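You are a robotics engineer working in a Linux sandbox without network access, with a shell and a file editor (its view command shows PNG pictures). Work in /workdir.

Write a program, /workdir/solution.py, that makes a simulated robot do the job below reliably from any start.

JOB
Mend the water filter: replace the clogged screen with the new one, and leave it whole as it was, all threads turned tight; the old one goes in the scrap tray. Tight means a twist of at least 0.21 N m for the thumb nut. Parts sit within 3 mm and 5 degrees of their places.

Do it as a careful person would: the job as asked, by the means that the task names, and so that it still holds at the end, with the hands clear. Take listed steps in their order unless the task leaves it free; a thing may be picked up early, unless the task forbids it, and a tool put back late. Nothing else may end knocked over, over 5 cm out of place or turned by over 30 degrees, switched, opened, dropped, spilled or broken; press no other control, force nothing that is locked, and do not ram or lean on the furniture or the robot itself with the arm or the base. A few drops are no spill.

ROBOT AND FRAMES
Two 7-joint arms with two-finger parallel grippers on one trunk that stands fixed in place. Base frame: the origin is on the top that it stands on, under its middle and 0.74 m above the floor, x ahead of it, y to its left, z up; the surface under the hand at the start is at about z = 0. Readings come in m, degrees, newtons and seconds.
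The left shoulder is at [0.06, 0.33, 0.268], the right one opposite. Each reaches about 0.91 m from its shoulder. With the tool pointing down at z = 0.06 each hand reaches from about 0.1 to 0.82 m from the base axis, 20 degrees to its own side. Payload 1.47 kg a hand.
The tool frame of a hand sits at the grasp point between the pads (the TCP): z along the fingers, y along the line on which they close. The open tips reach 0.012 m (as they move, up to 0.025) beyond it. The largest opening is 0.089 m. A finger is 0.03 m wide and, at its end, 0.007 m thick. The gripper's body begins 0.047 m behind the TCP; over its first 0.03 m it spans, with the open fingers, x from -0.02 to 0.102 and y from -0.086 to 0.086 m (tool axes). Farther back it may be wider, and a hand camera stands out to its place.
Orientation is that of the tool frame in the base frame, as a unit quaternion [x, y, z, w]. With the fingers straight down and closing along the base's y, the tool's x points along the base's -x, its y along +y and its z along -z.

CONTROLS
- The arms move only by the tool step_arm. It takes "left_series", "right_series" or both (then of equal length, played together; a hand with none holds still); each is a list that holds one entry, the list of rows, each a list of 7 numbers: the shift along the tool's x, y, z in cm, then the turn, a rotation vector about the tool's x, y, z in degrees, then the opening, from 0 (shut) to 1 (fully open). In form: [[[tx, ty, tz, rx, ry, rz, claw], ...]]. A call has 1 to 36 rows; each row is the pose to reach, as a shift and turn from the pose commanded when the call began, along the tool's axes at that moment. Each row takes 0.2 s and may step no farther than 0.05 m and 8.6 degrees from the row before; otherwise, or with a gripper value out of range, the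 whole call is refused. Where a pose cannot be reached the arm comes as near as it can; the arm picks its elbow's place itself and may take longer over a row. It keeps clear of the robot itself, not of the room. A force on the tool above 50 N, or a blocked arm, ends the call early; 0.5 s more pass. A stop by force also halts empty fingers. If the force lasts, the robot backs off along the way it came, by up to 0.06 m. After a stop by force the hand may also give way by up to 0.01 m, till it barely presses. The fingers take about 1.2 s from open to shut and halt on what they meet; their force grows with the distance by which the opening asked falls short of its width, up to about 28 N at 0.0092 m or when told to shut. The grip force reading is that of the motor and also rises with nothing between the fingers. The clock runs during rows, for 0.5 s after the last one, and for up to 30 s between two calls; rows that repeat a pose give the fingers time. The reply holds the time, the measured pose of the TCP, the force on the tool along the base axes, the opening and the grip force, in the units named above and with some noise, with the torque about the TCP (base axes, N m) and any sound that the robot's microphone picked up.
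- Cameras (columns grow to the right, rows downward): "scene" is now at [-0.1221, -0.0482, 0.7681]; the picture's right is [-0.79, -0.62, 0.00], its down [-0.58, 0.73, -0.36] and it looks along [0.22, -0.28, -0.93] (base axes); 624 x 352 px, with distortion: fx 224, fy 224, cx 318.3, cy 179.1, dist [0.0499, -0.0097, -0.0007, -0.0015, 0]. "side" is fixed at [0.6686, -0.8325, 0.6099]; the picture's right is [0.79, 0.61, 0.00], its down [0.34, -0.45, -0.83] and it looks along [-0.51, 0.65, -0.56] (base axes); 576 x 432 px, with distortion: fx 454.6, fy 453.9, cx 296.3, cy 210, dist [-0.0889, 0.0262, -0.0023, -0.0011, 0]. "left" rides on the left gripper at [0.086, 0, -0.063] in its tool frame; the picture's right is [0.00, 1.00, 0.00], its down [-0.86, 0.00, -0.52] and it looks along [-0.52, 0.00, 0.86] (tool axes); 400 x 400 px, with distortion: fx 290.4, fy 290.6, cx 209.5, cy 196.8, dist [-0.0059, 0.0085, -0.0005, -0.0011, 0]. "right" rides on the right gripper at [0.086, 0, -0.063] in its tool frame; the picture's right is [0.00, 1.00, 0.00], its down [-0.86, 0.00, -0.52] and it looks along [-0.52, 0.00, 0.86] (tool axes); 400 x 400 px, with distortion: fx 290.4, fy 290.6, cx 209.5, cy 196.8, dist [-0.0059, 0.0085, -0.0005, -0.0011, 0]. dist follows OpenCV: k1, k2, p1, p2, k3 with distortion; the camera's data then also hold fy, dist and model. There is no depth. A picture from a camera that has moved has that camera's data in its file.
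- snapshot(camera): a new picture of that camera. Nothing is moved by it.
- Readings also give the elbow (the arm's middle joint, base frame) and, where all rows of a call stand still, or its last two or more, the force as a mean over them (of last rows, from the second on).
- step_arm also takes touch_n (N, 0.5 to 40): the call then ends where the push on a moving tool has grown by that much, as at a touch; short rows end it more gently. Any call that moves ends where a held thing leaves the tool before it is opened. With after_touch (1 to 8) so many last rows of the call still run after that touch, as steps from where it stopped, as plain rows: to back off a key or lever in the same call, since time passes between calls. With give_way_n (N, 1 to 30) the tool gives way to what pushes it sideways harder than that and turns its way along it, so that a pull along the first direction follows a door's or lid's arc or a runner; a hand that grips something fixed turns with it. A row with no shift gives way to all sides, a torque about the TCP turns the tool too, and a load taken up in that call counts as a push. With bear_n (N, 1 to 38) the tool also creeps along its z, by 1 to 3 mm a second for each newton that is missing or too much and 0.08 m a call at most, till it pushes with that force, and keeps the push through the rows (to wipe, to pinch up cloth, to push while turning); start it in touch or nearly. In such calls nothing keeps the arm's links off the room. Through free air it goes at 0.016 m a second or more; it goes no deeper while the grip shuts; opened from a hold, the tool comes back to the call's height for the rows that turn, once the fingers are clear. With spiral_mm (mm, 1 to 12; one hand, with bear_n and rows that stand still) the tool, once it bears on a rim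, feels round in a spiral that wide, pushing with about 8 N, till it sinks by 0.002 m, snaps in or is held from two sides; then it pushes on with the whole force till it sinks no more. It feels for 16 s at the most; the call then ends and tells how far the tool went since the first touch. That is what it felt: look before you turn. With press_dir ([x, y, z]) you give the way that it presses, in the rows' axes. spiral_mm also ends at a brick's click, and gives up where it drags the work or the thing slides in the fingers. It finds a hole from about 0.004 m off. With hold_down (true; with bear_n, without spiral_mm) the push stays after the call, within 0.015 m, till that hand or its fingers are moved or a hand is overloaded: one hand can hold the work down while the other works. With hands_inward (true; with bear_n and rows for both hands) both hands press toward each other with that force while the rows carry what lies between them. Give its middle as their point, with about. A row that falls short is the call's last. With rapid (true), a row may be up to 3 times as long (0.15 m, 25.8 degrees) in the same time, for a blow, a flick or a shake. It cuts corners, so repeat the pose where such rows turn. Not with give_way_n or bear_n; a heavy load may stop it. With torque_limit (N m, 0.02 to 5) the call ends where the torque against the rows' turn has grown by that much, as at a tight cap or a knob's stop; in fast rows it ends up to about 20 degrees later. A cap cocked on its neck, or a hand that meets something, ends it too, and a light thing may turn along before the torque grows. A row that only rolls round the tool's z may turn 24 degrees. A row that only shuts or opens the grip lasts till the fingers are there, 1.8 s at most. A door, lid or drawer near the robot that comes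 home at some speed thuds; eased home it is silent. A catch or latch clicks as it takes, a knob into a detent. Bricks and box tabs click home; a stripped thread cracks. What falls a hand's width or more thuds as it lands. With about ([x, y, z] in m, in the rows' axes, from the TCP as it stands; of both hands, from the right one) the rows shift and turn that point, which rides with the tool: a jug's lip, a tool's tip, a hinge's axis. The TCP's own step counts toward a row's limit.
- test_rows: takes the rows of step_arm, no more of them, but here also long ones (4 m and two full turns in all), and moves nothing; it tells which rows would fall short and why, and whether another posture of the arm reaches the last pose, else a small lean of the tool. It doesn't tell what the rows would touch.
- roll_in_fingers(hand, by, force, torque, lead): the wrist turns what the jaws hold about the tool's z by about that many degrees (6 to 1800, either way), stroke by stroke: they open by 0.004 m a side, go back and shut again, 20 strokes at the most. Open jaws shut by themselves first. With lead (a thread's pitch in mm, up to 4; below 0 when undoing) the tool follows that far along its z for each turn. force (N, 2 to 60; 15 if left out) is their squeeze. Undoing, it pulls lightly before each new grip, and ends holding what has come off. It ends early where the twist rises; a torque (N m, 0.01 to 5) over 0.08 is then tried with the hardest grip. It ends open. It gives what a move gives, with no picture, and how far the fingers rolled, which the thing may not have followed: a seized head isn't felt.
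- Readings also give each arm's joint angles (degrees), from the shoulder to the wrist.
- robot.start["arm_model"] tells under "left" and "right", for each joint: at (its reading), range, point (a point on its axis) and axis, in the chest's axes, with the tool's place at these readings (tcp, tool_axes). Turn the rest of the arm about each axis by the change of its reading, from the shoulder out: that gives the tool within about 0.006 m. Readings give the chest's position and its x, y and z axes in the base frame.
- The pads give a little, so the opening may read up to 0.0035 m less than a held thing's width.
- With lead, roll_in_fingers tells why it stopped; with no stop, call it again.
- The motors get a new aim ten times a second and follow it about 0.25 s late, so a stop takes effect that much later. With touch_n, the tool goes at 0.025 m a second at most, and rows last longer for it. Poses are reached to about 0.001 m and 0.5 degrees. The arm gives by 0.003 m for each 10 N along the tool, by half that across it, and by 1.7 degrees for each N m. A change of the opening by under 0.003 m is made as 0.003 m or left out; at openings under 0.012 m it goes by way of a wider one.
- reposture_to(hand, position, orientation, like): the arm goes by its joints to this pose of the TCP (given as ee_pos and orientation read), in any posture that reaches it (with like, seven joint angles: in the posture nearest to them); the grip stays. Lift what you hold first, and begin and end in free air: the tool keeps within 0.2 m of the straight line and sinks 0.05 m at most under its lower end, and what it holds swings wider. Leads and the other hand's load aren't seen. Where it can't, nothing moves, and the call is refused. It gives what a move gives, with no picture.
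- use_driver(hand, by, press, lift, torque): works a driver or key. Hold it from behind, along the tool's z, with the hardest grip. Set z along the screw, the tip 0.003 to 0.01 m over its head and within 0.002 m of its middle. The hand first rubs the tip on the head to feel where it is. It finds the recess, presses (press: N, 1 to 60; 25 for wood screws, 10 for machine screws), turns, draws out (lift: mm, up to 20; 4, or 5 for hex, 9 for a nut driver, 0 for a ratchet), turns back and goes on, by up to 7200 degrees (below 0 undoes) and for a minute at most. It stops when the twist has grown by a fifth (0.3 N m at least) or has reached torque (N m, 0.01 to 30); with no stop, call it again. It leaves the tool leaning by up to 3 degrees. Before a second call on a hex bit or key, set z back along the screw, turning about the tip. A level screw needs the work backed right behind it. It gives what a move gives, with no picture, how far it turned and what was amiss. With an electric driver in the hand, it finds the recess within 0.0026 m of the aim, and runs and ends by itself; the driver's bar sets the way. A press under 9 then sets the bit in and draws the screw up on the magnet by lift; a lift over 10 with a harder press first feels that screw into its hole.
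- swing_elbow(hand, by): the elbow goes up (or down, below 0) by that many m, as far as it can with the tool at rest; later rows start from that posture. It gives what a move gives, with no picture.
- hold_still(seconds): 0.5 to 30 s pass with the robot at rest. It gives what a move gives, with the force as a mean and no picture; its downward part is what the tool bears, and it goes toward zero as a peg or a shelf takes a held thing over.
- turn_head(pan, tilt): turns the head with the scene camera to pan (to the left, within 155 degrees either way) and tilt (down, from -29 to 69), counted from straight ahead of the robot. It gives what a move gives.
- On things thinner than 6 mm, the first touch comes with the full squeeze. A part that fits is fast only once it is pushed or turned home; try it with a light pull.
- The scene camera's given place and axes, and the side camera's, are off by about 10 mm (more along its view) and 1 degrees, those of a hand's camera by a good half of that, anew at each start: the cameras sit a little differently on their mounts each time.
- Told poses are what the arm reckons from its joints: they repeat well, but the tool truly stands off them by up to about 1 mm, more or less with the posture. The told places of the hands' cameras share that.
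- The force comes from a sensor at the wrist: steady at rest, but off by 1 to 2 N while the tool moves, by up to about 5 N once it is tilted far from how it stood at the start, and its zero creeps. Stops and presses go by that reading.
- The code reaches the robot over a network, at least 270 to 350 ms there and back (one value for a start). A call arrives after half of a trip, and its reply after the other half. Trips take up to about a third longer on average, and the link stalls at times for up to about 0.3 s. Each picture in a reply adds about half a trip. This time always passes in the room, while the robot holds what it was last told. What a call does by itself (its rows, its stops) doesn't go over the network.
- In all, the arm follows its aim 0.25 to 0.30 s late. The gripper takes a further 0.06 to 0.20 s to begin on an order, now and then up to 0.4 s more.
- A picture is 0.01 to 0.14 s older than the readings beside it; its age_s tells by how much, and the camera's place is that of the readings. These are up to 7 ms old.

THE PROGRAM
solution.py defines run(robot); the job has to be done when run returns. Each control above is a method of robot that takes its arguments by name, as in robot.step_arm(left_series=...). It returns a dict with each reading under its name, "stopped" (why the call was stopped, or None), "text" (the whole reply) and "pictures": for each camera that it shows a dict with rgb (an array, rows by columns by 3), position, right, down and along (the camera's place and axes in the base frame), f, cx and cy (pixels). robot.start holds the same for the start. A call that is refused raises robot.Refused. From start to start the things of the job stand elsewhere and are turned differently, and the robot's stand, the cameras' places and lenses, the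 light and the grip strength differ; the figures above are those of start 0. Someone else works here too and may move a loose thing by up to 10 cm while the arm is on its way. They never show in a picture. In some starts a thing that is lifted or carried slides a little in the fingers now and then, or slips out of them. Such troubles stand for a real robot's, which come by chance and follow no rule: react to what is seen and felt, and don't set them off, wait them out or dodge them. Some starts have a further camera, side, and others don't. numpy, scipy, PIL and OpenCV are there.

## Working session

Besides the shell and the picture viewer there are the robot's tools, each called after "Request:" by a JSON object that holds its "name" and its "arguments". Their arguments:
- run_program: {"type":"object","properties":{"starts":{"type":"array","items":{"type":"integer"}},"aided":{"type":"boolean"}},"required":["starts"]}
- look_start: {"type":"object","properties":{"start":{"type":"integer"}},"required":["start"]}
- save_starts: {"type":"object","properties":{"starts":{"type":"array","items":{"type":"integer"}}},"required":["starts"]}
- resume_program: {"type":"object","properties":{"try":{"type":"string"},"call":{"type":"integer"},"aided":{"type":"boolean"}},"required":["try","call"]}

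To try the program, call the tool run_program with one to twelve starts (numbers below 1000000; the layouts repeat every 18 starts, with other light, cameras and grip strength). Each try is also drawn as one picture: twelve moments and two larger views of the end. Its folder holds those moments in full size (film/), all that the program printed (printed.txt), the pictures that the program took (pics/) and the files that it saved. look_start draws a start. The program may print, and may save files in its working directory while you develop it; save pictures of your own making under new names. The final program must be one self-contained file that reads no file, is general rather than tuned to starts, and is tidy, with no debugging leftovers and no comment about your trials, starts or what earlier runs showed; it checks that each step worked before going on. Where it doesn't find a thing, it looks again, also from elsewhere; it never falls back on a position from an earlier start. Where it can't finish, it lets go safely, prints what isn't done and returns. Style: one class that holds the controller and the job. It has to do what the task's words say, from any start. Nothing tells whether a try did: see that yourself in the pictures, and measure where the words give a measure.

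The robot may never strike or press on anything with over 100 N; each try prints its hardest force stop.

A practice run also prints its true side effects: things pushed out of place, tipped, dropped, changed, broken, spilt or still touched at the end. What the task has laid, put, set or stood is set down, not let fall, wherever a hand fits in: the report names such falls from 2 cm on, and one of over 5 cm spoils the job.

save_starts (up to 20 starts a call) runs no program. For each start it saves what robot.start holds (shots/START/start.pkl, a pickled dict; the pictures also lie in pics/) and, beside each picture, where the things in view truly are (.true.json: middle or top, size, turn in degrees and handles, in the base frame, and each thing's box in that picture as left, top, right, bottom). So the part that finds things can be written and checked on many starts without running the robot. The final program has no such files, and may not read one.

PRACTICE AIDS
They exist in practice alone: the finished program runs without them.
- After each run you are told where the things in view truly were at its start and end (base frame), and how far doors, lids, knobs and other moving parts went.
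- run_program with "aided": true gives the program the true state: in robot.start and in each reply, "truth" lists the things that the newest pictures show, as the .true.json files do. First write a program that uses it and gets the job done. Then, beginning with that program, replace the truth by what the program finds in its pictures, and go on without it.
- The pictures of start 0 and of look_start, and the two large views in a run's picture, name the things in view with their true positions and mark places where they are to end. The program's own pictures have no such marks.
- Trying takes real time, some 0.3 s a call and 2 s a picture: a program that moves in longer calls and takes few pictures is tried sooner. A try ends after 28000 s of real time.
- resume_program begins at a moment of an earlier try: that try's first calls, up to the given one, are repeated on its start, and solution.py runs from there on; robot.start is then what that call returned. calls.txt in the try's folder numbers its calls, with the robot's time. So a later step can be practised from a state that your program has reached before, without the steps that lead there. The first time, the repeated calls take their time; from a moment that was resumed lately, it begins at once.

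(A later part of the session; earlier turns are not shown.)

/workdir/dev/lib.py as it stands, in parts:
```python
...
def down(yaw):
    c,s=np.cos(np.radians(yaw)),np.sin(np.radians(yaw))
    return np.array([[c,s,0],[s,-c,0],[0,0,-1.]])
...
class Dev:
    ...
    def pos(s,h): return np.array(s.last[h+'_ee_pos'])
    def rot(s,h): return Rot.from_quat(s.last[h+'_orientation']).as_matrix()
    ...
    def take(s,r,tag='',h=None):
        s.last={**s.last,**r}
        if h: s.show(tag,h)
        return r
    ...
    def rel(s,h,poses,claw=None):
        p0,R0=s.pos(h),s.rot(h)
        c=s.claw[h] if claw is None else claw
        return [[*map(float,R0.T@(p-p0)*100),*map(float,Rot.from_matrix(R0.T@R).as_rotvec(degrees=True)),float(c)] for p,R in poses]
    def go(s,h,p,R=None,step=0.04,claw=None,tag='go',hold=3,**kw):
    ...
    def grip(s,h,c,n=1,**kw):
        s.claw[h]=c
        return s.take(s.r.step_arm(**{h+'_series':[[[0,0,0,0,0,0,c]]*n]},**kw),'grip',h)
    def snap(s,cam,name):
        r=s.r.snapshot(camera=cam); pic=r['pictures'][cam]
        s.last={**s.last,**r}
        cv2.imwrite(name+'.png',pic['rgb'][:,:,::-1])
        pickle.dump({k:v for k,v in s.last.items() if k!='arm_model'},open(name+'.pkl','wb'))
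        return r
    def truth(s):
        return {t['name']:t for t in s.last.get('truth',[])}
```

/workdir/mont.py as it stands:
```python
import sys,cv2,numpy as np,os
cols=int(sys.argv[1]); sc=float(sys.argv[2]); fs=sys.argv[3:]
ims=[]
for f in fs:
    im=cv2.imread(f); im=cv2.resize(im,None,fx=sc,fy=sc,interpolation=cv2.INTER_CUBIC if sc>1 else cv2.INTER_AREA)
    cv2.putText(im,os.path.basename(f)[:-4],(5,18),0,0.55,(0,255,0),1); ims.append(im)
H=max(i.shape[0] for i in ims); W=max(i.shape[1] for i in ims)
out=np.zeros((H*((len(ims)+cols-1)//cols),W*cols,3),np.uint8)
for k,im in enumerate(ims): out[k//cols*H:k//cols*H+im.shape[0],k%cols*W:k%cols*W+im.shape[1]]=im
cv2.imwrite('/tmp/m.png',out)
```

View /tmp/m.png

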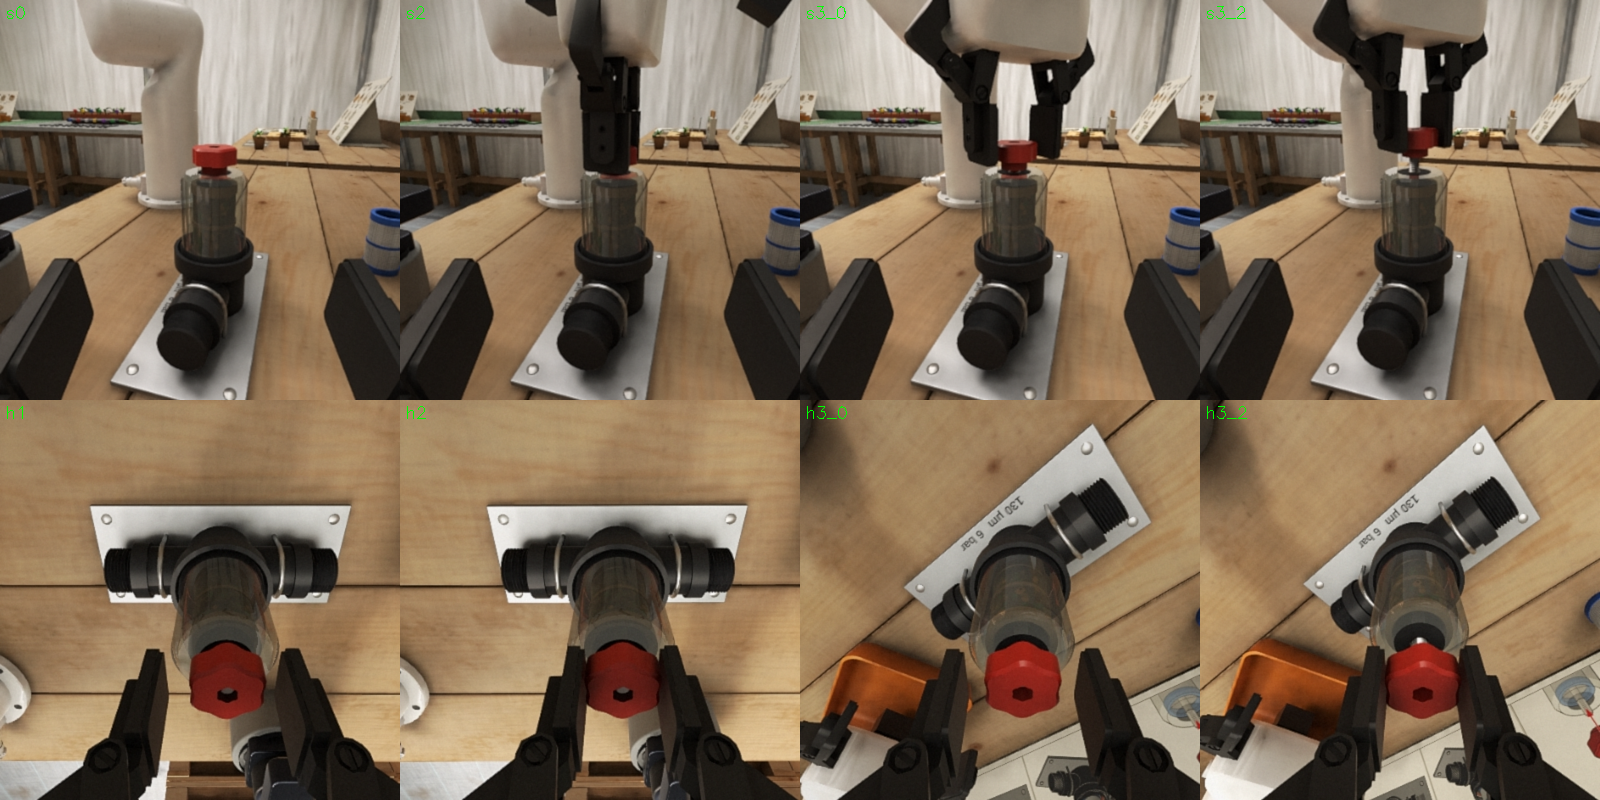

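```bash
cd /workdir; cat >> dev/lib.py <<'E'
def extra(r):
    print('   >>',[l for l in r['text'].split('\n') if not l.startswith(('left_','right_','chest','head','clock'))])
E
cat > dev/e3.py <<'E'
def run(robot):
    d=Dev(robot); h='left'
    N=np.array([0.205,0.065])
    R=down(105)@Rot.from_euler('y',95,degrees=True).as_matrix()
    d.go('right',[0.24,-0.06,0.135],R)
    d.go(h,[*N,0.2],140)
    d.snap('right','s0'); d.snap(h,'h0')
    A=[0.2,0.23]
    d.go(h,[*A,0.2],0)
    d.go(h,[*A,0.04],0)
    r=d.go(h,[*A,0.02],0,step=0.002,touch_n=3); extra(r)
    d.grip(h,0,3)
    d.grip(h,0.6)
    d.go(h,[*A,0.08],0); d.snap(h,'h1'); print(d.truth()['thumb nut'])
    d.go(h,[*A,0.2],0,claw=1)
    d.go(h,[*N,0.2],0)
    d.go(h,[*N,0.16],0); d.snap(h,'h2');d.snap('right','s2')
    d.go(h,[*N,0.105],0)
    d.grip(h,0)
    d.snap(h,'h3');d.snap('right','s3')
    d.go(h,[*N,0.11],0,step=0.002)
    d.go(h,[*N,0.13],0,step=0.004)
    d.go(h,[*N,0.21],0,step=0.01)
    d.snap(h,'h4');d.snap('right','s4');print(d.truth()['filter bowl'])
    B=[0.31,0.05]
    d.go(h,[*B,0.21],90)
    d.go(h,[*B,0.07],90)
    r=d.go(h,[*B,0.05],90,step=0.002,touch_n=3); extra(r)
    d.grip(h,0,3)
    d.grip(h,1)
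    d.go(h,[*B,0.12],90); d.snap(h,'h5'); print(d.truth()['filter bowl'])
    d.go(h,[*B,0.2],90); d.snap(h,'h6')
    d.go(h,[*N,0.2],0)
    d.go(h,[*N,0.16],0); d.snap(h,'h7');d.snap('right','s7')
    d.go(h,[*N,0.105],0,claw=0.7)
    d.grip(h,0)
    d.snap(h,'h8')
    d.go(h,[*N,0.11],0,step=0.002)
    d.go(h,[*N,0.13],0,step=0.004)
    d.go(h,[*N,0.21],0,step=0.01)
    d.snap(h,'h9');d.snap('right','s9');print(d.truth()['clogged screen'])
    C=[0.29,0.24]
    d.go(h,[*C,0.21],0)
    d.go(h,[*C,0.07],0)
    r=d.go(h,[*C,0.05],0,step=0.002,touch_n=3); extra(r)
    d.grip(h,0.7)
    d.go(h,[*C,0.2],0,claw=1); d.snap(h,'h10')
    d.go(h,[*N,0.2],0)
    d.go(h,[*N,0.14],0); d.snap(h,'h11')
    d.go(h,[N[0]-0.05,N[1],0.14],0); d.snap(h,'h12')
E
cat dev/lib.py dev/e3.py > solution.py
```

```text
(no output)
```

Request:
{"name": "resume_program", "arguments": {"try": "003_start6", "call": 19, "aided": true}}

```text
start 6: the program ran to its end; ended at 327 s after 58 calls; force stops 0; side effects: none; picture: runs/004_start6/film.png
truly, at the start (base frame, m): new screen middle [0.364, 0.168, 0.031], turned -67.0 degrees; filter bowl middle [0.205, 0.065, 0.083], turned -90.0 degrees; thumb nut middle [0.205, 0.065, 0.128], turned -90.0 degrees; clogged screen middle [0.205, 0.065, 0.079], turned -90.0 degrees; scrap tray top [0.254, -0.144, 0.004], turned -69.0 degrees; leaflet middle [0.51, -0.035, 0.133], turned -90.0 degrees; scrap tray middle [0.254, -0.144, 0.015], turned -69.0 degrees
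truly, at the end (base frame, m): new screen middle [0.364, 0.168, 0.031], turned -67.0 degrees; filter bowl middle [0.31, 0.05, 0.035], turned 0.0 degrees; thumb nut middle [0.192, 0.227, 0.013], turned -93.0 degrees; clogged screen middle [0.291, 0.239, 0.031], turned -91.0 degrees; scrap tray top [0.251, -0.141, 0.004], turned -69.0 degrees; scrap tray middle [0.251, -0.141, 0.015], turned -69.0 degrees; leaflet middle [0.51, -0.035, 0.133], turned -90.0 degrees
.9 None []
go t 294.4 [0.2046, 0.0655, 0.1598] yaw -0.2 z [ 0. -0. -1.] F [-0.2, 0.5, -0.7] T [-0.09, -0.03, 0.0] w 0.0889 0.0 j7 98.3 None []
go t 297.1 [0.2044, 0.0647, 0.1052] yaw 0.3 z [-0.002  0.004 -1.   ] F [-0.1, 0.3, -0.3] T [-0.06, -0.02, 0.01] w 0.062 0.1 j7 100.2 None []
grip t 299.5 [0.2044, 0.0647, 0.1053] yaw 0.3 z [-0.002  0.004 -1.   ] F [-0.1, 0.3, -0.2] T [-0.04, -0.02, 0.01] w 0.0359 27.3 j7 100.2 None []
go t 302.0 [0.2053, 0.0649, 0.1102] yaw -0.2 z [-0.004  0.004 -1.   ] F [-0.2, 0.3, -1.0] T [-0.05, -0.03, 0.0] w 0.0359 27.4 j7 99.3 None []
go t 304.4 [0.2054, 0.0652, 0.1297] yaw -0.2 z [ 0.006 -0.004 -1.   ] F [-0.1, 0.3, -1.0] T [-0.06, -0.03, 0.0] w 0.0359 26.3 j7 98.7 None []
go t 307.7 [0.205, 0.0651, 0.2108] yaw 0.3 z [-0.002  0.002 -1.   ] F [-0.2, 0.3, -0.9] T [-0.05, -0.04, 0.0] w 0.0359 26.9 j7 97.1 None []
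{'name': 'clogged screen', 'centre': [0.205, 0.065, 0.184], 'size': [0.036, 0.036, 0.062], 'yaw': -90.0, 'tilt': 0, 'foot_top_z': [0.153, 0.215]}
go t 311.0 [0.2906, 0.24, 0.209] yaw 0.0 z [-0.002 -0.    -1.   ] F [-0.1, 0.1, -0.9] T [-0.03, -0.03, 0.0] w 0.0359 27.0 j7 72.9 None []
go t 313.3 [0.2894, 0.2394, 0.0702] yaw -0.1 z [-0.    -0.002 -1.   ] F [-0.2, 0.2, -0.6] T [-0.03, -0.03, 0.01] w 0.0359 27.1 j7 73.5 None []
go t 315.9 [0.2909, 0.2394, 0.0573] yaw -0.1 z [ 0. -0. -1.] F [-0.4, 0.2, -0.1] T [0.0, -0.07, 0.01] w 0.0359 27.1 j7 73.6 stopped in row 9 (left hand): the force on the tool changed by as much as was asked; the commanded pose now lies on the row's line, as far along as the tool got []
   >> ["left joints allow a turn about the tool's z of: [250.0, -180.0]", "stopped in row 9 (left hand): the force on the tool changed by as much as was asked; the commanded pose now lies on the row's line, as far along as the tool got"]
grip t 317.5 [0.2909, 0.2394, 0.0572] yaw -0.1 z [ 0. -0. -1.] F [-0.4, 0.1, -0.4] T [-0.02, -0.06, 0.0] w 0.062 0.0 j7 73.6 None []
go t 319.7 [0.2889, 0.2406, 0.1998] yaw -0.1 z [-0.    -0.002 -1.   ] F [-0.3, 0.2, -0.5] T [-0.03, -0.05, 0.0] w 0.0889 0.0 j7 72.6 None []
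go t 322.6 [0.2053, 0.0646, 0.1995] yaw 0.3 z [ 0.004 -0.002 -1.   ] F [0.0, 0.3, -0.4] T [-0.05, 0.0, 0.0] w 0.0889 0.1 j7 98.1 None []
go t 324.4 [0.205, 0.0659, 0.1405] yaw -0.3 z [-0.004  0.002 -1.   ] F [-0.1, 0.0, -0.4] T [-0.02, -0.02, 0.01] w 0.0889 0.1 j7 98.7 None []
go t 326.7 [0.1556, 0.0646, 0.1399] yaw 0.2 z [ 0.004  0.    -1.   ] F [-0.1, 0.3, -0.5] T [-0.05, -0.02, 0.01] w 0.0889 0.1 j7 106.4 None []
```

```bash
cd /workdir/runs/004_start6; python3 ../../mont.py 4 1 s0.png h1.png h2.png h3.png h4.png s4.png h5.png h6.png h7.png s7.png h9.png s9.png h10.png h11.png h12.png s2.png; head -30 printed.txt | cut -c1-150
```

```text
go t 219.1 [0.2404, -0.0601, 0.1344] yaw 105.3 z [-0.26   0.962  0.087] F [0.4, 0.2, -0.2] T [0.1, 0.07, 0.06] w 0.0889 0.0 j7 -158.2 None []
go t 227.2 [0.2046, 0.065, 0.192] yaw -141.4 z [-0.001  0.004 -1.   ] F [-0.3, 0.2, -0.9] T [-0.03, -0.04, 0.01] w 0.0328 28.0 j7 -80.1 None []
go t 230.6 [0.2052, 0.065, 0.1993] yaw 140.0 z [ 0.004 -0.001 -1.   ] F [-0.1, 0.1, -0.6] T [-0.02, -0.03, 0.01] w 0.0328 28.2 j7 -151.1 None []
go t 238.6 [0.2003, 0.2298, 0.2005] yaw -0.1 z [-0.006  0.    -1.   ] F [0.0, 0.1, -0.5] T [-0.02, 0.0, 0.0] w 0.0328 28.1 j7 17.3 None []
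go t 243.3 [0.2007, 0.2295, 0.04] yaw 0.0 z [-0.002  0.002 -1.   ] F [-0.1, 0.1, -0.6] T [-0.02, -0.02, 0.01] w 0.0328 28.5 j7 81.4 None []
go t 245.5 [0.2026, 0.2292, 0.0366] yaw 0.0 z [-0.002  0.002 -1.   ] F [-0.3, 0.2, -0.6] T [-0.04, -0.05, 0.0] w 0.0328 28.1 j7 81.0 None []
   >> ['left hand out of reach, approached as far as the arm can: row 3 (row 3: joint 4 at its end (1 is at the shoulder); short by 0.003 m and 0.0 de
grip t 247.0 [0.2024, 0.2293, 0.0366] yaw 0.0 z [-0.002  0.002 -1.   ] F [-0.4, 0.3, -0.7] T [-0.06, -0.05, 0.01] w 0.0328 28.1 j7 81.0 None []
grip t 248.6 [0.2024, 0.2293, 0.0366] yaw 0.0 z [-0.002  0.002 -1.   ] F [-0.4, 0.3, -0.4] T [-0.05, -0.06, 0.0] w 0.0534 0.0 j7 81.0 None []
go t 250.4 [0.1997, 0.2295, 0.0802] yaw 0.0 z [-0.002  0.002 -1.   ] F [-0.1, 0.3, -0.4] T [-0.05, -0.02, 0.01] w 0.0534 0.2 j7 85.0 None []
{'name': 'thumb nut', 'centre': [0.192, 0.227, 0.013], 'size': [0.033, 0.033, 0.02], 'yaw': -93.0, 'tilt': 44, 'foot_top_z': [-0.008, 0.035]}
go t 252.9 [0.1999, 0.2301, 0.2001] yaw -0.1 z [ 0.002 -0.    -1.   ] F [-0.1, 0.2, -0.3] T [-0.05, -0.02, 0.01] w 0.0889 0.0 j7 88.2 None []
go t 255.4 [0.2051, 0.0647, 0.2006] yaw -0.1 z [ 0.002 -0.    -1.   ] F [-0.1, 0.2, -0.3] T [-0.03, -0.02, 0.01] w 0.0889 0.0 j7 102.0 None []
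go t 257.2 [0.2046, 0.0655, 0.1598] yaw -0.1 z [ 0.002 -0.    -1.   ] F [-0.1, 0.3, -0.4] T [-0.05, -0.02, 0.01] w 0.0889 0.1 j7 103.0 None []
go t 260.0 [0.2053, 0.0648, 0.1051] yaw 0.3 z [-0.006 -0.002 -1.   ] F [-0.1, 0.3, -0.5] T [-0.05, -0.02, 0.01] w 0.0889 0.1 j7 105.0 None []
grip t 262.6 [0.2053, 0.0647, 0.1052] yaw 0.3 z [-0.006 -0.002 -1.   ] F [-0.2, 0.4, -0.2] T [-0.06, -0.02, 0.02] w 0.0519 27.6 j7 105.0 None []
go t 265.5 [0.2052, 0.0651, 0.109] yaw -0.1 z [ 0.002 -0.002 -1.   ] F [-0.2, 0.1, -0.9] T [-0.02, -0.03, 0.01] w 0.0519 27.5 j7 104.7 None []
go t 268.2 [0.2049, 0.0655, 0.1304] yaw -0.1 z [ 0.004  0.008 -1.   ] F [-0.1, 0.4, -1.1] T [-0.07, -0.03, 0.01] w 0.0519 27.7 j7 104.0 None []
go t 271.2 [0.2049, 0.0654, 0.2103] yaw -0.1 z [-0.006 -0.006 -1.   ] F [-0.1, 0.2, -0.9] T [-0.05, -0.01, 0.01] w 0.0519 27.1 j7 101.5 None []
{'name': 'filter bowl', 'centre': [0.205, 0.066, 0.188], 'size': [0.055, 0.055, 0.07], 'yaw': -91.0, 'tilt': 0, 'foot_top_z': [0.153, 0.223]}
go t 276.0 [0.3103, 0.0498, 0.2101] yaw 90.3 z [-0.     0.003 -1.   ] F [-0.2, 0.4, -1.1] T [-0.07, -0.04, 0.0] w 0.0519 27.5 j7 164.1 None []
go t 278.3 [0.3099, 0.0503, 0.0701] yaw 89.9 z [ 0.  0. -1.] F [-0.2, 0.3, -0.7] T [-0.06, -0.04, 0.0] w 0.0519 27.3 j7 153.5 None []
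go t 280.9 [0.3105, 0.0494, 0.0571] yaw 89.8 z [ 0.001 -0.001 -1.   ] F [-0.6, 0.3, 0.2] T [-0.08, -0.04, 0.0] w 0.0519 27.0 j7 153.5 stopped in row 9
   >> ["left joints allow a turn about the tool's z of: [360.0, -30.0]", "stopped in row 9 (left hand): the force on the tool changed by as much as wa
grip t 282.5 [0.3106, 0.0495, 0.0571] yaw 89.9 z [ 0.001 -0.001 -1.   ] F [-0.3, 0.3, -0.3] T [-0.09, -0.05, 0.0] w 0.0519 27.5 j7 153.4 None []
grip t 284.1 [0.3106, 0.0495, 0.057] yaw 89.9 z [ 0.001 -0.001 -1.   ] F [-0.2, 0.5, -0.1] T [-0.09, -0.04, 0.01] w 0.0889 0.0 j7 153.5 None []
go t 285.9 [0.3098, 0.0501, 0.12] yaw 89.9 z [ 0.  0. -1.] F [0.0, 0.4, -0.3] T [-0.07, -0.01, 0.01] w 0.0889 0.1 j7 158.5 None []
{'name': 'filter bowl', 'centre': [0.31, 0.05, 0.035], 'size': [0.055, 0.055, 0.07], 'yaw': 0.0, 'tilt': 0, 'foot_top_z': [0.0, 0.07]}
go t 288.4 [0.3096, 0.0506, 0.2002] yaw 89.9 z [ 0.  0. -1.] F [-0.1, 0.1, -0.5] T [-0.04, -0.02, 0.0] w 0.0889 0.0 j7 160.9 None []
go t 292.8 [0.2053, 0.0641, 0.1995] yaw 0.3 z [ 0.002 -0.002 -1.   ] F [0.2, 0.5, -0.5] T [-0.08, 0.02, 0.0] w 0.0889 0.0 j7 97.9 None []
```

View /tmp/m.png

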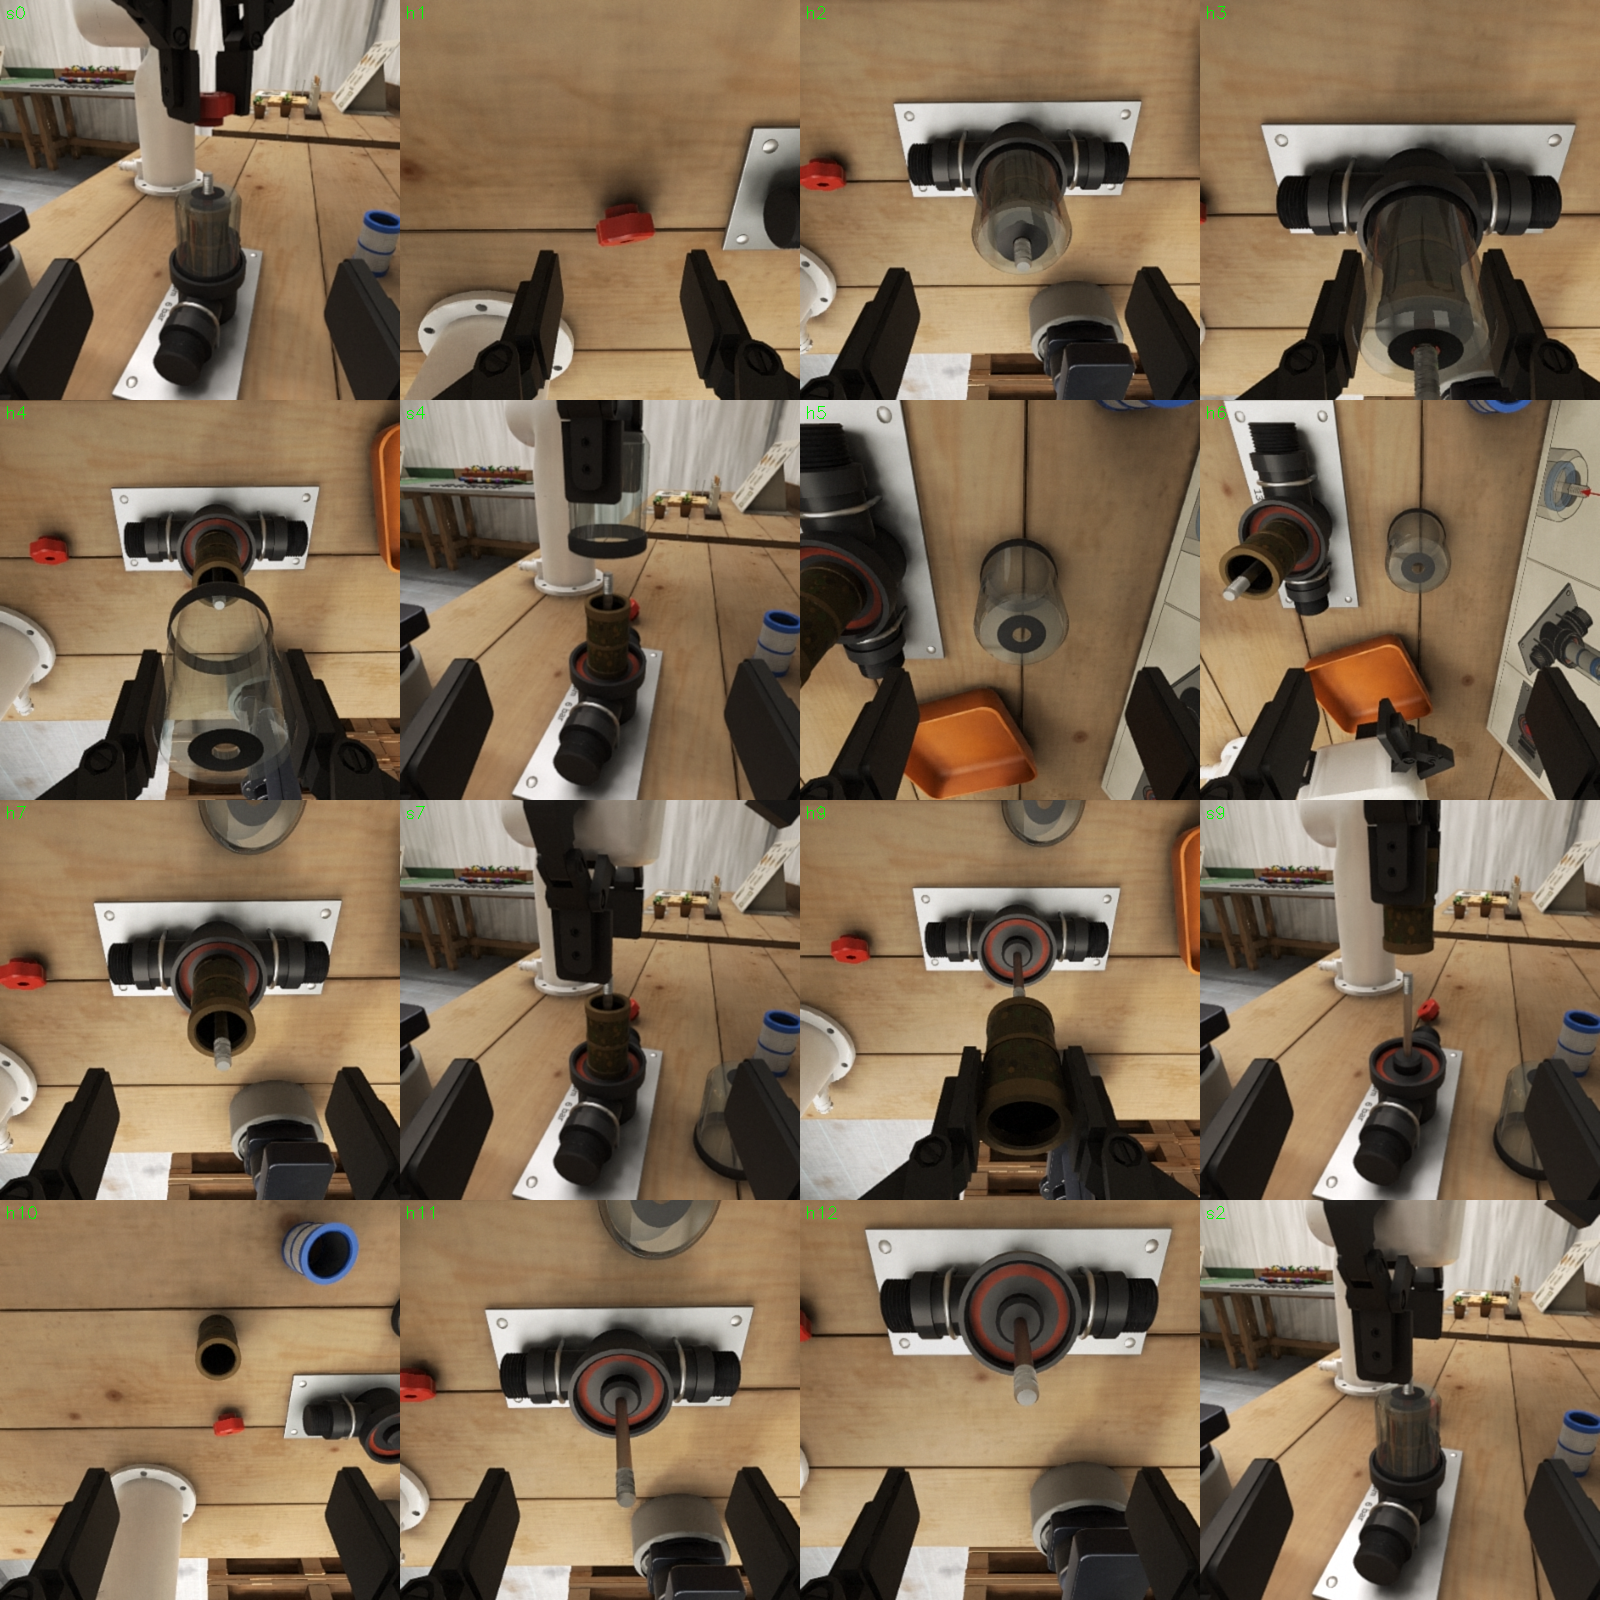

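```bash
cd /workdir; cat > dev/e4.py <<'E'
def run(robot):
    d=Dev(robot); h='left'
    N=np.array([0.205,0.065])
    d.go('right',[0.33,-0.4,0.4],-30)
    cmd=[d.pos(h),down(180)]
    def mv(p,R,tag,hold=2,**kw):
        p0,R0=cmd; p=np.array(p)
        rv=Rot.from_matrix(R0.T@R).as_rotvec(degrees=True); t=R0.T@(p-p0)*100
        n=max(1,int(np.ceil(max(np.linalg.norm(t)/4,np.linalg.norm(rv)/8))))
        rows=[[*map(float,t*min(k,n)/n),*map(float,rv*min(k,n)/n),1] for k in range(1,n+1+hold)]
        r=d.take(robot.step_arm(left_series=[rows],**kw))
        cmd[:]=[p,R]
        print(tag,np.round((d.pos(h)-p)*1000,1),np.round(Rot.from_matrix(d.rot(h)@R.T).as_rotvec(degrees=True),2),r['clock'])
    mv([*N,0.33],down(-60),'big')
    mv([*N,0.2],down(-60),'down')
    for k in range(3): mv([*N,0.2],down(-60),'same')
    for k in range(6): mv([N[0]+0.0002*(k+1),N[1],0.2],down(-60),'0.2mm')
    for k in range(6): mv([N[0],N[1],0.2-0.001*(k+1)],down(-60),'1mm')
    for k in range(6): mv([N[0],N[1],0.2+0.005*(k+1)],down(-60),'5mm')
    for k in range(6): mv([N[0],N[1],0.2+0.02*(k%2)],down(-60),'20mm')
    for k in range(6): mv([N[0],N[1],0.2+0.08*(k%2)],down(-60),'80mm')
    for k in range(6): mv([N[0],N[1],0.2+0.04*(k%2)],down(-60),'40mm touch',touch_n=5)
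    mv([*N,0.2],down(-60),'down')
    for p in ([0.087,0.029],[0.064,0.089],[0.117,-0.168],[0.181,0.216]):
        for yaw in (-60,0,40,90):
            ps=d.rows(h,[*p,0.2],down(yaw))+[(np.array([*p,z]),down(yaw)) for z in (0.15,0.1,0.08,0.06,0.05)]
            r=robot.test_rows(left_series=[d.rel(h,ps)])
            print(p,yaw,len(ps),r['text'][:700])
    print(r)
E
cat dev/lib.py dev/e4.py > solution.py
```

```text
(no output)
```

Request:
{"name": "run_program", "arguments": {"starts": [6]}}

```text
start 6: the program ran to its end; ended at 88 s after 59 calls; force stops 0; side effects: none; picture: runs/005_start6/film.png
truly, at the start (base frame, m): new screen middle [0.364, 0.168, 0.031], turned -67.0 degrees; filter bowl middle [0.205, 0.065, 0.083], turned -90.0 degrees; thumb nut middle [0.205, 0.065, 0.128], turned -90.0 degrees; clogged screen middle [0.205, 0.065, 0.079], turned -90.0 degrees; scrap tray top [0.254, -0.144, 0.004], turned -69.0 degrees; leaflet middle [0.51, -0.035, 0.133], turned -90.0 degrees; scrap tray middle [0.254, -0.144, 0.015], turned -69.0 degrees
truly, at the end (base frame, m): new screen middle [0.364, 0.168, 0.031], turned -67.0 degrees; filter bowl middle [0.205, 0.065, 0.083], turned -90.0 degrees; thumb nut middle [0.205, 0.065, 0.128], turned -90.0 degrees; clogged screen middle [0.205, 0.065, 0.079], turned -90.0 degrees; scrap tray top [0.254, -0.144, 0.004], turned -69.0 degrees; scrap tray middle [0.254, -0.144, 0.015], turned -69.0 degrees; leaflet middle [0.51, -0.035, 0.133], turned -90.0 degrees
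ry row is in reach
[0.087, 0.029] 40 18 every row is in reach
[0.087, 0.029] 90 24 left hand would fall short: row 23, 24 (row 23: the arm would meet the robot's body; short by 0.008 m and 0.0 degrees; no clear posture reaches the last pose from here; it does with the tool turned by [0.0, 15.0, 0.0] degrees about the base axes)
[0.064, 0.089] -60 9 every row is in reach
[0.064, 0.089] 0 13 every row is in reach
[0.064, 0.089] 40 18 every row is in reach
[0.064, 0.089] 90 24 every row is in reach
[0.117, -0.168] -60 12 left hand would fall short: row 7, 8, 9, 10, 11, 12 (row 7: the arm would meet the other arm; short by 0.028 m and 0.0 degrees; another posture of the arm reaches the last pose)
[0.117, -0.168] 0 13 left hand would fall short: row 7, 8, 9, 10, 11, 12, 13 (row 7: the arm would meet the other arm; short by 0.01 m and 2.0 degrees; another posture of the arm reaches the last pose)
[0.117, -0.168] 40 18 left hand would fall short: row 13, 14, 15, 16, 17, 18 (row 13: the arm would meet the other arm; short by 0.017 m and 7.0 degrees; another posture of the arm reaches the last pose)
[0.117, -0.168] 90 24 left hand would fall short: row 18, 19, 20, 21, 22, 23, 24 (row 18: the arm would meet the other arm; short by 0.003 m and 2.0 degrees; another posture of the arm reaches the last pose)
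[0.181, 0.216] -60 9 left hand would fall short: row 9 (row 9: joint 2, 4 at its end (1 is at the shoulder); short by 0.007 m and 0.0 degrees; another posture of the arm reaches the last pose)
[0.181, 0.216] 0 13 left hand would fall short: row 13 (row 13: joint 2, 4 at its end (1 is at the shoulder); short by 0.007 m and 0.0 degrees; another posture of the arm reaches the last pose)
[0.181, 0.216] 40 18 left hand would fall short: row 18 (row 18: joint 2, 4 at its end (1 is at the shoulder); short by 0.007 m and 0.0 degrees; another posture of the arm reaches the last pose)
[0.181, 0.216] 90 24 left hand would fall short: row 23, 24 (row 23: joint 4, 7 at its end (1 is at the shoulder); short by 0.01 m and 0.0 degrees; another posture of the arm reaches the last pose)
{'stopped': None, 'text': 'left hand would fall short: row 23, 24 (row 23: joint 4, 7 at its end (1 is at the shoulder); short by 0.01 m and 0.0 degrees; another posture of the arm reaches the last pose)', 'left hand would fall short': 'row 23, 24 (row 23: joint 4, 7 at its end (1 is at the shoulder); short by 0.01 m and 0.0 degrees; another posture of the arm reaches the last pose)', 'pictures': {}}
```

```bash
cd /workdir; head -44 runs/005*/printed.txt
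```

```text
go t 6.7 [0.3297, -0.4005, 0.3998] yaw -30.0 z [-0.002  0.001 -1.   ] F [0.1, 0.1, -0.1] T [-0.01, 0.01, 0.01] w 0.0889 0.2 j7 19.4 None []
big [ 0.1  0.2 -0.5] [ 0.08 -0.31 -0.  ] 11.2
down [ 0.6  0.1 -0.5] [ 0.08 -0.31 -0.  ] 13.2
same [ 0.5  0.  -0.3] [ 0.08 -0.31 -0.  ] 14.7
same [ 0.5  0.  -0.3] [ 0.08 -0.31 -0.  ] 16.1
same [ 0.5  0.  -0.3] [ 0.08 -0.31 -0.  ] 17.6
0.2mm [ 0.3  0.  -0.3] [ 0.08 -0.31 -0.  ] 19.0
0.2mm [ 0.1  0.  -0.3] [ 0.08 -0.31 -0.  ] 20.4
0.2mm [-0.1  0.  -0.3] [ 0.08 -0.31 -0.  ] 21.9
0.2mm [ 0.7 -0.2 -0.6] [ 0.08 -0.31 -0.  ] 23.3
0.2mm [ 0.4 -0.2 -0.6] [ 0.08 -0.31 -0.  ] 24.7
0.2mm [ 0.2 -0.2 -0.6] [ 0.08 -0.31 -0.  ] 26.2
1mm [ 0.5 -0.1 -0.4] [ 0.08 -0.31 -0.  ] 27.6
1mm [ 0.8  0.2 -0.6] [ 0.08 -0.31 -0.  ] 29.1
1mm [ 0.5  0.1 -0.4] [ 0.08 -0.31 -0.  ] 30.5
1mm [ 0.5  0.  -0.6] [ 0.08 -0.31 -0.  ] 32.0
1mm [ 0.4 -0.1 -0.6] [ 0.08 -0.31 -0.  ] 33.4
1mm [ 0.7  0.1 -0.7] [ 0.08 -0.31 -0.  ] 34.9
5mm [ 0.2  0.5 -0.3] [ 0.08 -0.31 -0.  ] 36.4
5mm [ 0.2  0.2 -0.1] [ 0.08 -0.31 -0.  ] 37.9
5mm [ 0.2  0.4 -0.3] [ 0.08 -0.31 -0.  ] 39.3
5mm [-0.1  0.3 -0.2] [ 0.08 -0.31 -0.  ] 40.8
5mm [ 0.2  0.5 -0.3] [ 0.08 -0.31 -0.  ] 42.2
5mm [-0.3  0.8 -0.3] [ 0.08 -0.31 -0.  ] 43.7
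20mm [ 0.4  0.2 -0.4] [ 0.08 -0.31 -0.  ] 45.1
20mm [ 0.6 -0.1 -0.5] [ 0.08 -0.31 -0.  ] 46.5
20mm [ 0.8 -0.1 -0.5] [ 0.08 -0.31 -0.  ] 48.0
20mm [ 0.2  0.5 -0.3] [ 0.08 -0.31 -0.  ] 49.4
20mm [ 0.5 -0.3 -0.4] [ 0.08 -0.31 -0.  ] 50.9
20mm [ 0.1  0.5 -0.5] [ 0.08 -0.31 -0.  ] 52.3
80mm [ 0.5  0.2 -0.4] [ 0.08 -0.31 -0.  ] 53.8
80mm [-0.1  0.2 -0.4] [ 0.08 -0.31 -0.  ] 55.6
80mm [ 0.3  0.3 -0.5] [ 0.08 -0.31 -0.  ] 57.5
80mm [ 0.1 -0.1 -0.4] [ 0.08 -0.31 -0.  ] 59.3
80mm [ 0.3  0.  -0.4] [ 0.08 -0.31 -0.  ] 61.1
80mm [ 0.3  0.  -0.4] [ 0.08 -0.31 -0.  ] 63.0
40mm touch [ 0.5  0.2 -0.6] [ 0.08 -0.31 -0.  ] 67.4
40mm touch [ 0.2  0.1 -0.3] [ 0.08 -0.31 -0.  ] 70.2
40mm touch [ 0.5  0.1 -0.5] [ 0.08 -0.31 -0.  ] 73.1
40mm touch [ 0.5  0.1 -0.4] [ 0.08 -0.31 -0.  ] 75.9
40mm touch [ 0.4  0.6 -0.4] [ 0.08 -0.31 -0.  ] 78.7
40mm touch [ 0.2  0.6 -0.3] [ 0.08 -0.31 -0.  ] 81.6
down [0.6 0.1 0. ] [ 0.08 -0.31 -0.  ] 83.2
[0.087, 0.029] -60 9 left hand would fall short: row 7, 8, 9 (row 7: the arm would meet the robot's body; short by 0.013 m and 0.0 degrees; no clear posture reaches the last pose from here; it does with the tool turned by [-8.0, 13.0, 0.0] degrees about the base axes)
```

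```bash
cd /workdir; cat > dev/vis.py <<'E'
import numpy as np, cv2, pickle, glob, time
from scipy.spatial.transform import Rotation as Rot
from scipy.optimize import least_squares

class View:
    def __init__(s,pic,mount=np.zeros(6)):
        s.rgb=np.asarray(pic['rgb']); s.p0=np.array(pic['position'],float)
        s.R0=Rot.from_matrix(np.column_stack([pic['right'],pic['down'],pic['along']])).as_matrix()
        s.K=np.array([[pic['f'],0,pic['cx']],[0,pic.get('fy',pic['f']),pic['cy']],[0,0,1.]])
        s.dist=np.array(pic.get('dist',np.zeros(5)),float)
        s.mount(mount)
    def mount(s,m):
        s.p=s.p0+s.R0@m[:3]; s.R=s.R0@Rot.from_rotvec(m[3:6]).as_matrix()
    def project(s,P):
        q=(np.asarray(P)-s.p)@s.R; z=np.maximum(q[...,2],1e-3); x=q[...,0]/z; y=q[...,1]/z
        r=np.minimum(x*x+y*y,3.0); k1,k2,p1,p2,k3=s.dist; g=1+r*(k1+r*(k2+r*k3))
        return np.stack([s.K[0,0]*(x*g+2*p1*x*y+p2*(r+2*x*x))+s.K[0,2],s.K[1,1]*(y*g+p1*(r+2*y*y)+2*p2*x*y)+s.K[1,2]],-1)
    def sight(s,px):
        n=cv2.undistortPoints(np.asarray(px,float).reshape(-1,1,2),s.K,s.dist).reshape(-1,2)
        return np.column_stack([n,np.ones(len(n))])
    def at_height(s,px,z):
        d=s.sight(px)@s.R.T
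        return s.p+d*((z-s.p[2])/d[:,2])[:,None]
    def sample(s,img,P,border=0):
        px=s.project(P).astype(np.float32)
        return cv2.remap(img,px[...,0],px[...,1],cv2.INTER_LINEAR,borderValue=border)

def calibrate(views,centre,verbose=True,free_z=False):
    m=np.zeros(6); cell=0.001; n=560
    ax=(np.arange(n)-n/2)*cell
    G=np.stack([*np.meshgrid(centre[0]+ax,centre[1]+ax),np.zeros((n,n))],-1)
    for reach in (24,4,3):
        maps=[]
        for v in views:
            v.mount(m)
            rgb=v.rgb.astype(np.float32)+4
            g=np.log(rgb.mean(2)); sm=cv2.GaussianBlur(rgb,(0,0),2)
            wood=((sm[...,0]>1.2*sm[...,2])&(sm[...,0]<1.7*sm[...,1])&(sm[...,0]>45)).astype(np.float32)
            o=v.sample(g,G); ok=(v.sample(wood,G)>0.5)&(np.linalg.norm(G-v.p,axis=2)<1.7*v.p[2])
            ok=cv2.morphologyEx(ok.astype(np.uint8),cv2.MORPH_CLOSE,np.ones((5,5)))
            o=cv2.GaussianBlur(o,(0,0),0.9)-cv2.GaussianBlur(o,(0,0),4)
            o=np.tanh(o/0.05)
            maps.append((o,cv2.erode(ok,np.ones((35,35)),borderValue=0)))
        I,J,A,B=[],[],[],[]; h=13
        for i,(a,oka) in enumerate(maps):
            pts=cv2.goodFeaturesToTrack(a,70,0.02,14,mask=oka,blockSize=15)
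            if pts is None: continue
            for j,(b,okb) in enumerate(maps):
                if j<=i: continue
                for x,y in pts.reshape(-1,2).astype(int):
                    w=h+reach
                    if not okb[y,x] or min(x,y)<w or max(x,y)>=n-w: continue
                    c=cv2.matchTemplate(b[y-w:y+w+1,x-w:x+w+1],a[y-h:y+h+1,x-h:x+h+1],cv2.TM_CCOEFF_NORMED)
                    _,top,_,(u,t)=cv2.minMaxLoc(c)
                    if top<0.7 or min(u,t)==0 or max(u,t)==2*reach: continue
                    q=c[t-1:t+2,u-1:u+2].astype(float)
                    gr=np.array([q[1,2]-q[1,0],q[2,1]-q[0,1]])/2; xy=(q[2,2]+q[0,0]-q[0,2]-q[2,0])/4
                    H=np.array([[q[1,2]+q[1,0]-2*q[1,1],xy],[xy,q[2,1]+q[0,1]-2*q[1,1]]])
                    if np.linalg.eigvalsh(H)[1]>-0.02: continue
                    d=np.array([u,t])-reach-np.linalg.solve(H,gr)
                    P=G[y,x]; Q=P+[*(d*cell),0]
                    I.append(i);J.append(j);A.append((P-views[i].p)@views[i].R);B.append((Q-views[j].p)@views[j].R)
        I,J,A,B=map(np.array,(I,J,A,B))
        p0=np.array([v.p0 for v in views]); R0=np.array([v.R0 for v in views])
        def res(x):
            p=p0+R0@x[:3]; R=R0@Rot.from_rotvec(x[3:6]).as_matrix()
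            def hit(k,d):
                d=np.einsum('nij,nj->ni',R[k],d); return p[k,:2]-d[:,:2]*(p[k,2]/d[:,2])[:,None]
            return ((hit(I,A)-hit(J,B))*1000).ravel()
        for sc in ((5,1) if reach>10 else (0.4,)):
            f=least_squares(res,m,loss='cauchy',f_scale=sc,x_scale=0.01); m=f.x
        e=np.linalg.norm(f.fun.reshape(-1,2),axis=1)
        if verbose: print(len(I),(e<1).sum(),'med %.2f'%np.median(e),np.round(m[:3]*1000,2),np.round(np.degrees(m[3:]),3))
    for v in views: v.mount(m)
    return m
def load(f,cam='left',m=np.zeros(6)):
    d=pickle.load(open(f,'rb')); v=View(d['pictures'][cam],m); v.d=d; return v
E
cat > /tmp/t.py <<'E'
import sys; sys.path.insert(0,'dev')
from vis import *
fs=sorted(glob.glob('runs/002_start6/a[0-9]*.pkl'))
vs=[load(f) for f in fs]
t=time.time(); m=calibrate(vs,[0.205,0.065]); print(time.time()-t)
np.save('dev/m6.npy',m)
calibrate(vs[::2],[0.205,0.065]); calibrate(vs[1::2],[0.205,0.065])
v2=[load(f) for f in sorted(glob.glob('runs/004_start6/h*.pkl'))]
m=calibrate(vs+v2,[0.205,0.065]); np.save('dev/m6.npy',m)
E
python3 /tmp/t.py
```

```text
986 940 med 0.41 [-3.48 -4.19 -9.96] [-0.454 -0.341  0.37 ]
1049 997 med 0.38 [-3.4  -4.22 -9.98] [-0.455 -0.37   0.418]
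1049 1000 med 0.38 [-3.08 -4.22 -9.97] [-0.453 -0.473  0.593]
1.8932406902313232
287 279 med 0.28 [-18.44  -2.15  -8.82] [-0.355  4.293 -7.24 ]
295 292 med 0.27 [-19.74  -1.99  -8.61] [-0.362  4.71  -7.929]
296 291 med 0.27 [-21.46  -1.62  -8.32] [-0.351  5.259 -8.838]
202 193 med 0.34 [ -5.97  -4.07 -10.15] [-0.498  0.521 -1.091]
212 208 med 0.32 [ -9.56  -3.66 -10.35] [-0.486  1.614 -2.842]
218 215 med 0.30 [-10.81  -3.5  -10.34] [-0.482  1.998 -3.463]
3722 3519 med 0.40 [ -3.75  -4.1  -10.48] [-0.466 -0.278  0.306]
3967 3790 med 0.39 [ -3.82  -4.12 -10.55] [-0.469 -0.268  0.307]
3951 3791 med 0.38 [ -3.81  -4.12 -10.55] [-0.47  -0.27   0.307]
```

```bash
cd /workdir; cat > /tmp/t.py <<'E'
import sys; sys.path.insert(0,'dev')
from vis import *
m=np.load('dev/m6.npy')
def rz(views,c,rmax,z0,z1,cell=0.0002):
    # mean signed edge strength along circles (r,z)
    rs=np.arange(0.002,rmax,cell); zs=np.arange(z1,z0,-cell); a=np.radians(np.arange(0,360,5))
    out=np.zeros((len(zs),len(rs)))
    for v in views:
        img=np.sqrt(v.rgb.astype(np.float32))
        for k,z in enumerate(zs):
            P=np.stack([c[0]+rs[:,None]*np.cos(a),c[1]+rs[:,None]*np.sin(a),np.full((len(rs),len(a)),z)],-1)
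            s=v.sample(img,P); g=np.linalg.norm(np.gradient(s,axis=0),axis=2)
            out[k]+=np.sqrt(g).mean(1)**2
    from scipy.ndimage import maximum_filter
    pk=(out==maximum_filter(out,7))&(out>0.3*out.max())
    print(sorted([(round(float(out[i,j]/len(views)),2),round(float(rs[j]*1000),1),round(float(zs[i]*1000),1)) for i,j in zip(*np.nonzero(pk))],reverse=True)[:12])
L=lambda n,r='004':load(f'runs/{r}_start6/{n}.pkl','left',m)
N=[0.205,0.065]
print('seat'); rz([L('h11'),L('h12')],N,0.04,0.04,0.14)
print('old'); rz([L('h7'),L('h6')],N,0.04,0.09,0.14)
print('bowl'); rz([L('h2'),L('h3')],N,0.04,0.09,0.14)
print('nut'); rz([L('a17_30','002'),L('a17_-150','002'),L('a17_120','002')],N,0.02,0.12,0.145)
def ortho(v,z,c=N,w=0.04):
    ax=np.linspace(-w,w,500); G=np.stack([*np.meshgrid(c[0]+ax,c[1]+ax),np.full((500,500),z)],-1)
    px=v.project(G).astype(np.float32); o=cv2.remap(v.rgb,px[...,0],px[...,1],cv2.INTER_CUBIC)
    o=(255*(o/255.)**0.6).astype(np.uint8)[:,:,::-1].copy()
    for r in np.arange(0,w,0.005): 
        for sx,sy in ((1,0),(-1,0),(0,1),(0,-1)): cv2.circle(o,(int(250+sx*r/w*250),int(250+sy*r/w*250)),1,(0,255,0),-1)
    return o
cv2.imwrite('/tmp/m.png',np.vstack([np.hstack([ortho(L('h12'),0.048),ortho(L('h12'),0.058),ortho(L('h7'),0.110,w=0.03)]),np.hstack([ortho(L('h5'),0.070,[0.3105,0.0495]),ortho(L('a17_30','002'),0.1374,w=0.025),ortho(L('h4'),0.1533,[0.205,0.0655])])]))
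E
python3 /tmp/t.py
```

```text
seat
[(0.85, 30.0, 55.4), (0.66, 27.8, 49.2), (0.61, 29.2, 45.8), (0.59, 33.2, 55.4), (0.57, 28.2, 53.2), (0.54, 10.6, 59.4), (0.51, 11.0, 60.6), (0.48, 13.0, 56.4), (0.45, 13.4, 49.8), (0.44, 30.4, 59.2), (0.44, 4.4, 119.2), (0.44, 3.8, 118.2)]
old
[(1.1, 13.2, 109.4), (1.02, 4.4, 119.2), (0.71, 12.0, 107.2), (0.62, 18.0, 110.2), (0.58, 4.4, 109.2), (0.56, 4.2, 96.2), (0.54, 9.0, 103.2), (0.52, 3.0, 134.4), (0.51, 2.0, 115.8), (0.49, 15.6, 113.4), (0.47, 7.2, 100.4), (0.43, 5.6, 98.2)]
bowl
[(0.65, 12.8, 118.6), (0.56, 4.4, 118.4), (0.51, 4.4, 131.6), (0.48, 3.2, 117.4), (0.36, 3.8, 128.8), (0.34, 4.0, 127.6), (0.33, 4.4, 124.0), (0.3, 4.6, 122.2), (0.29, 22.0, 118.4), (0.29, 8.0, 130.0), (0.28, 39.8, 111.2), (0.27, 24.8, 122.8)]
nut
[(1.03, 4.0, 137.8), (0.85, 2.8, 135.2), (0.7, 2.4, 140.0), (0.32, 16.8, 124.6), (0.32, 14.8, 121.8)]
```

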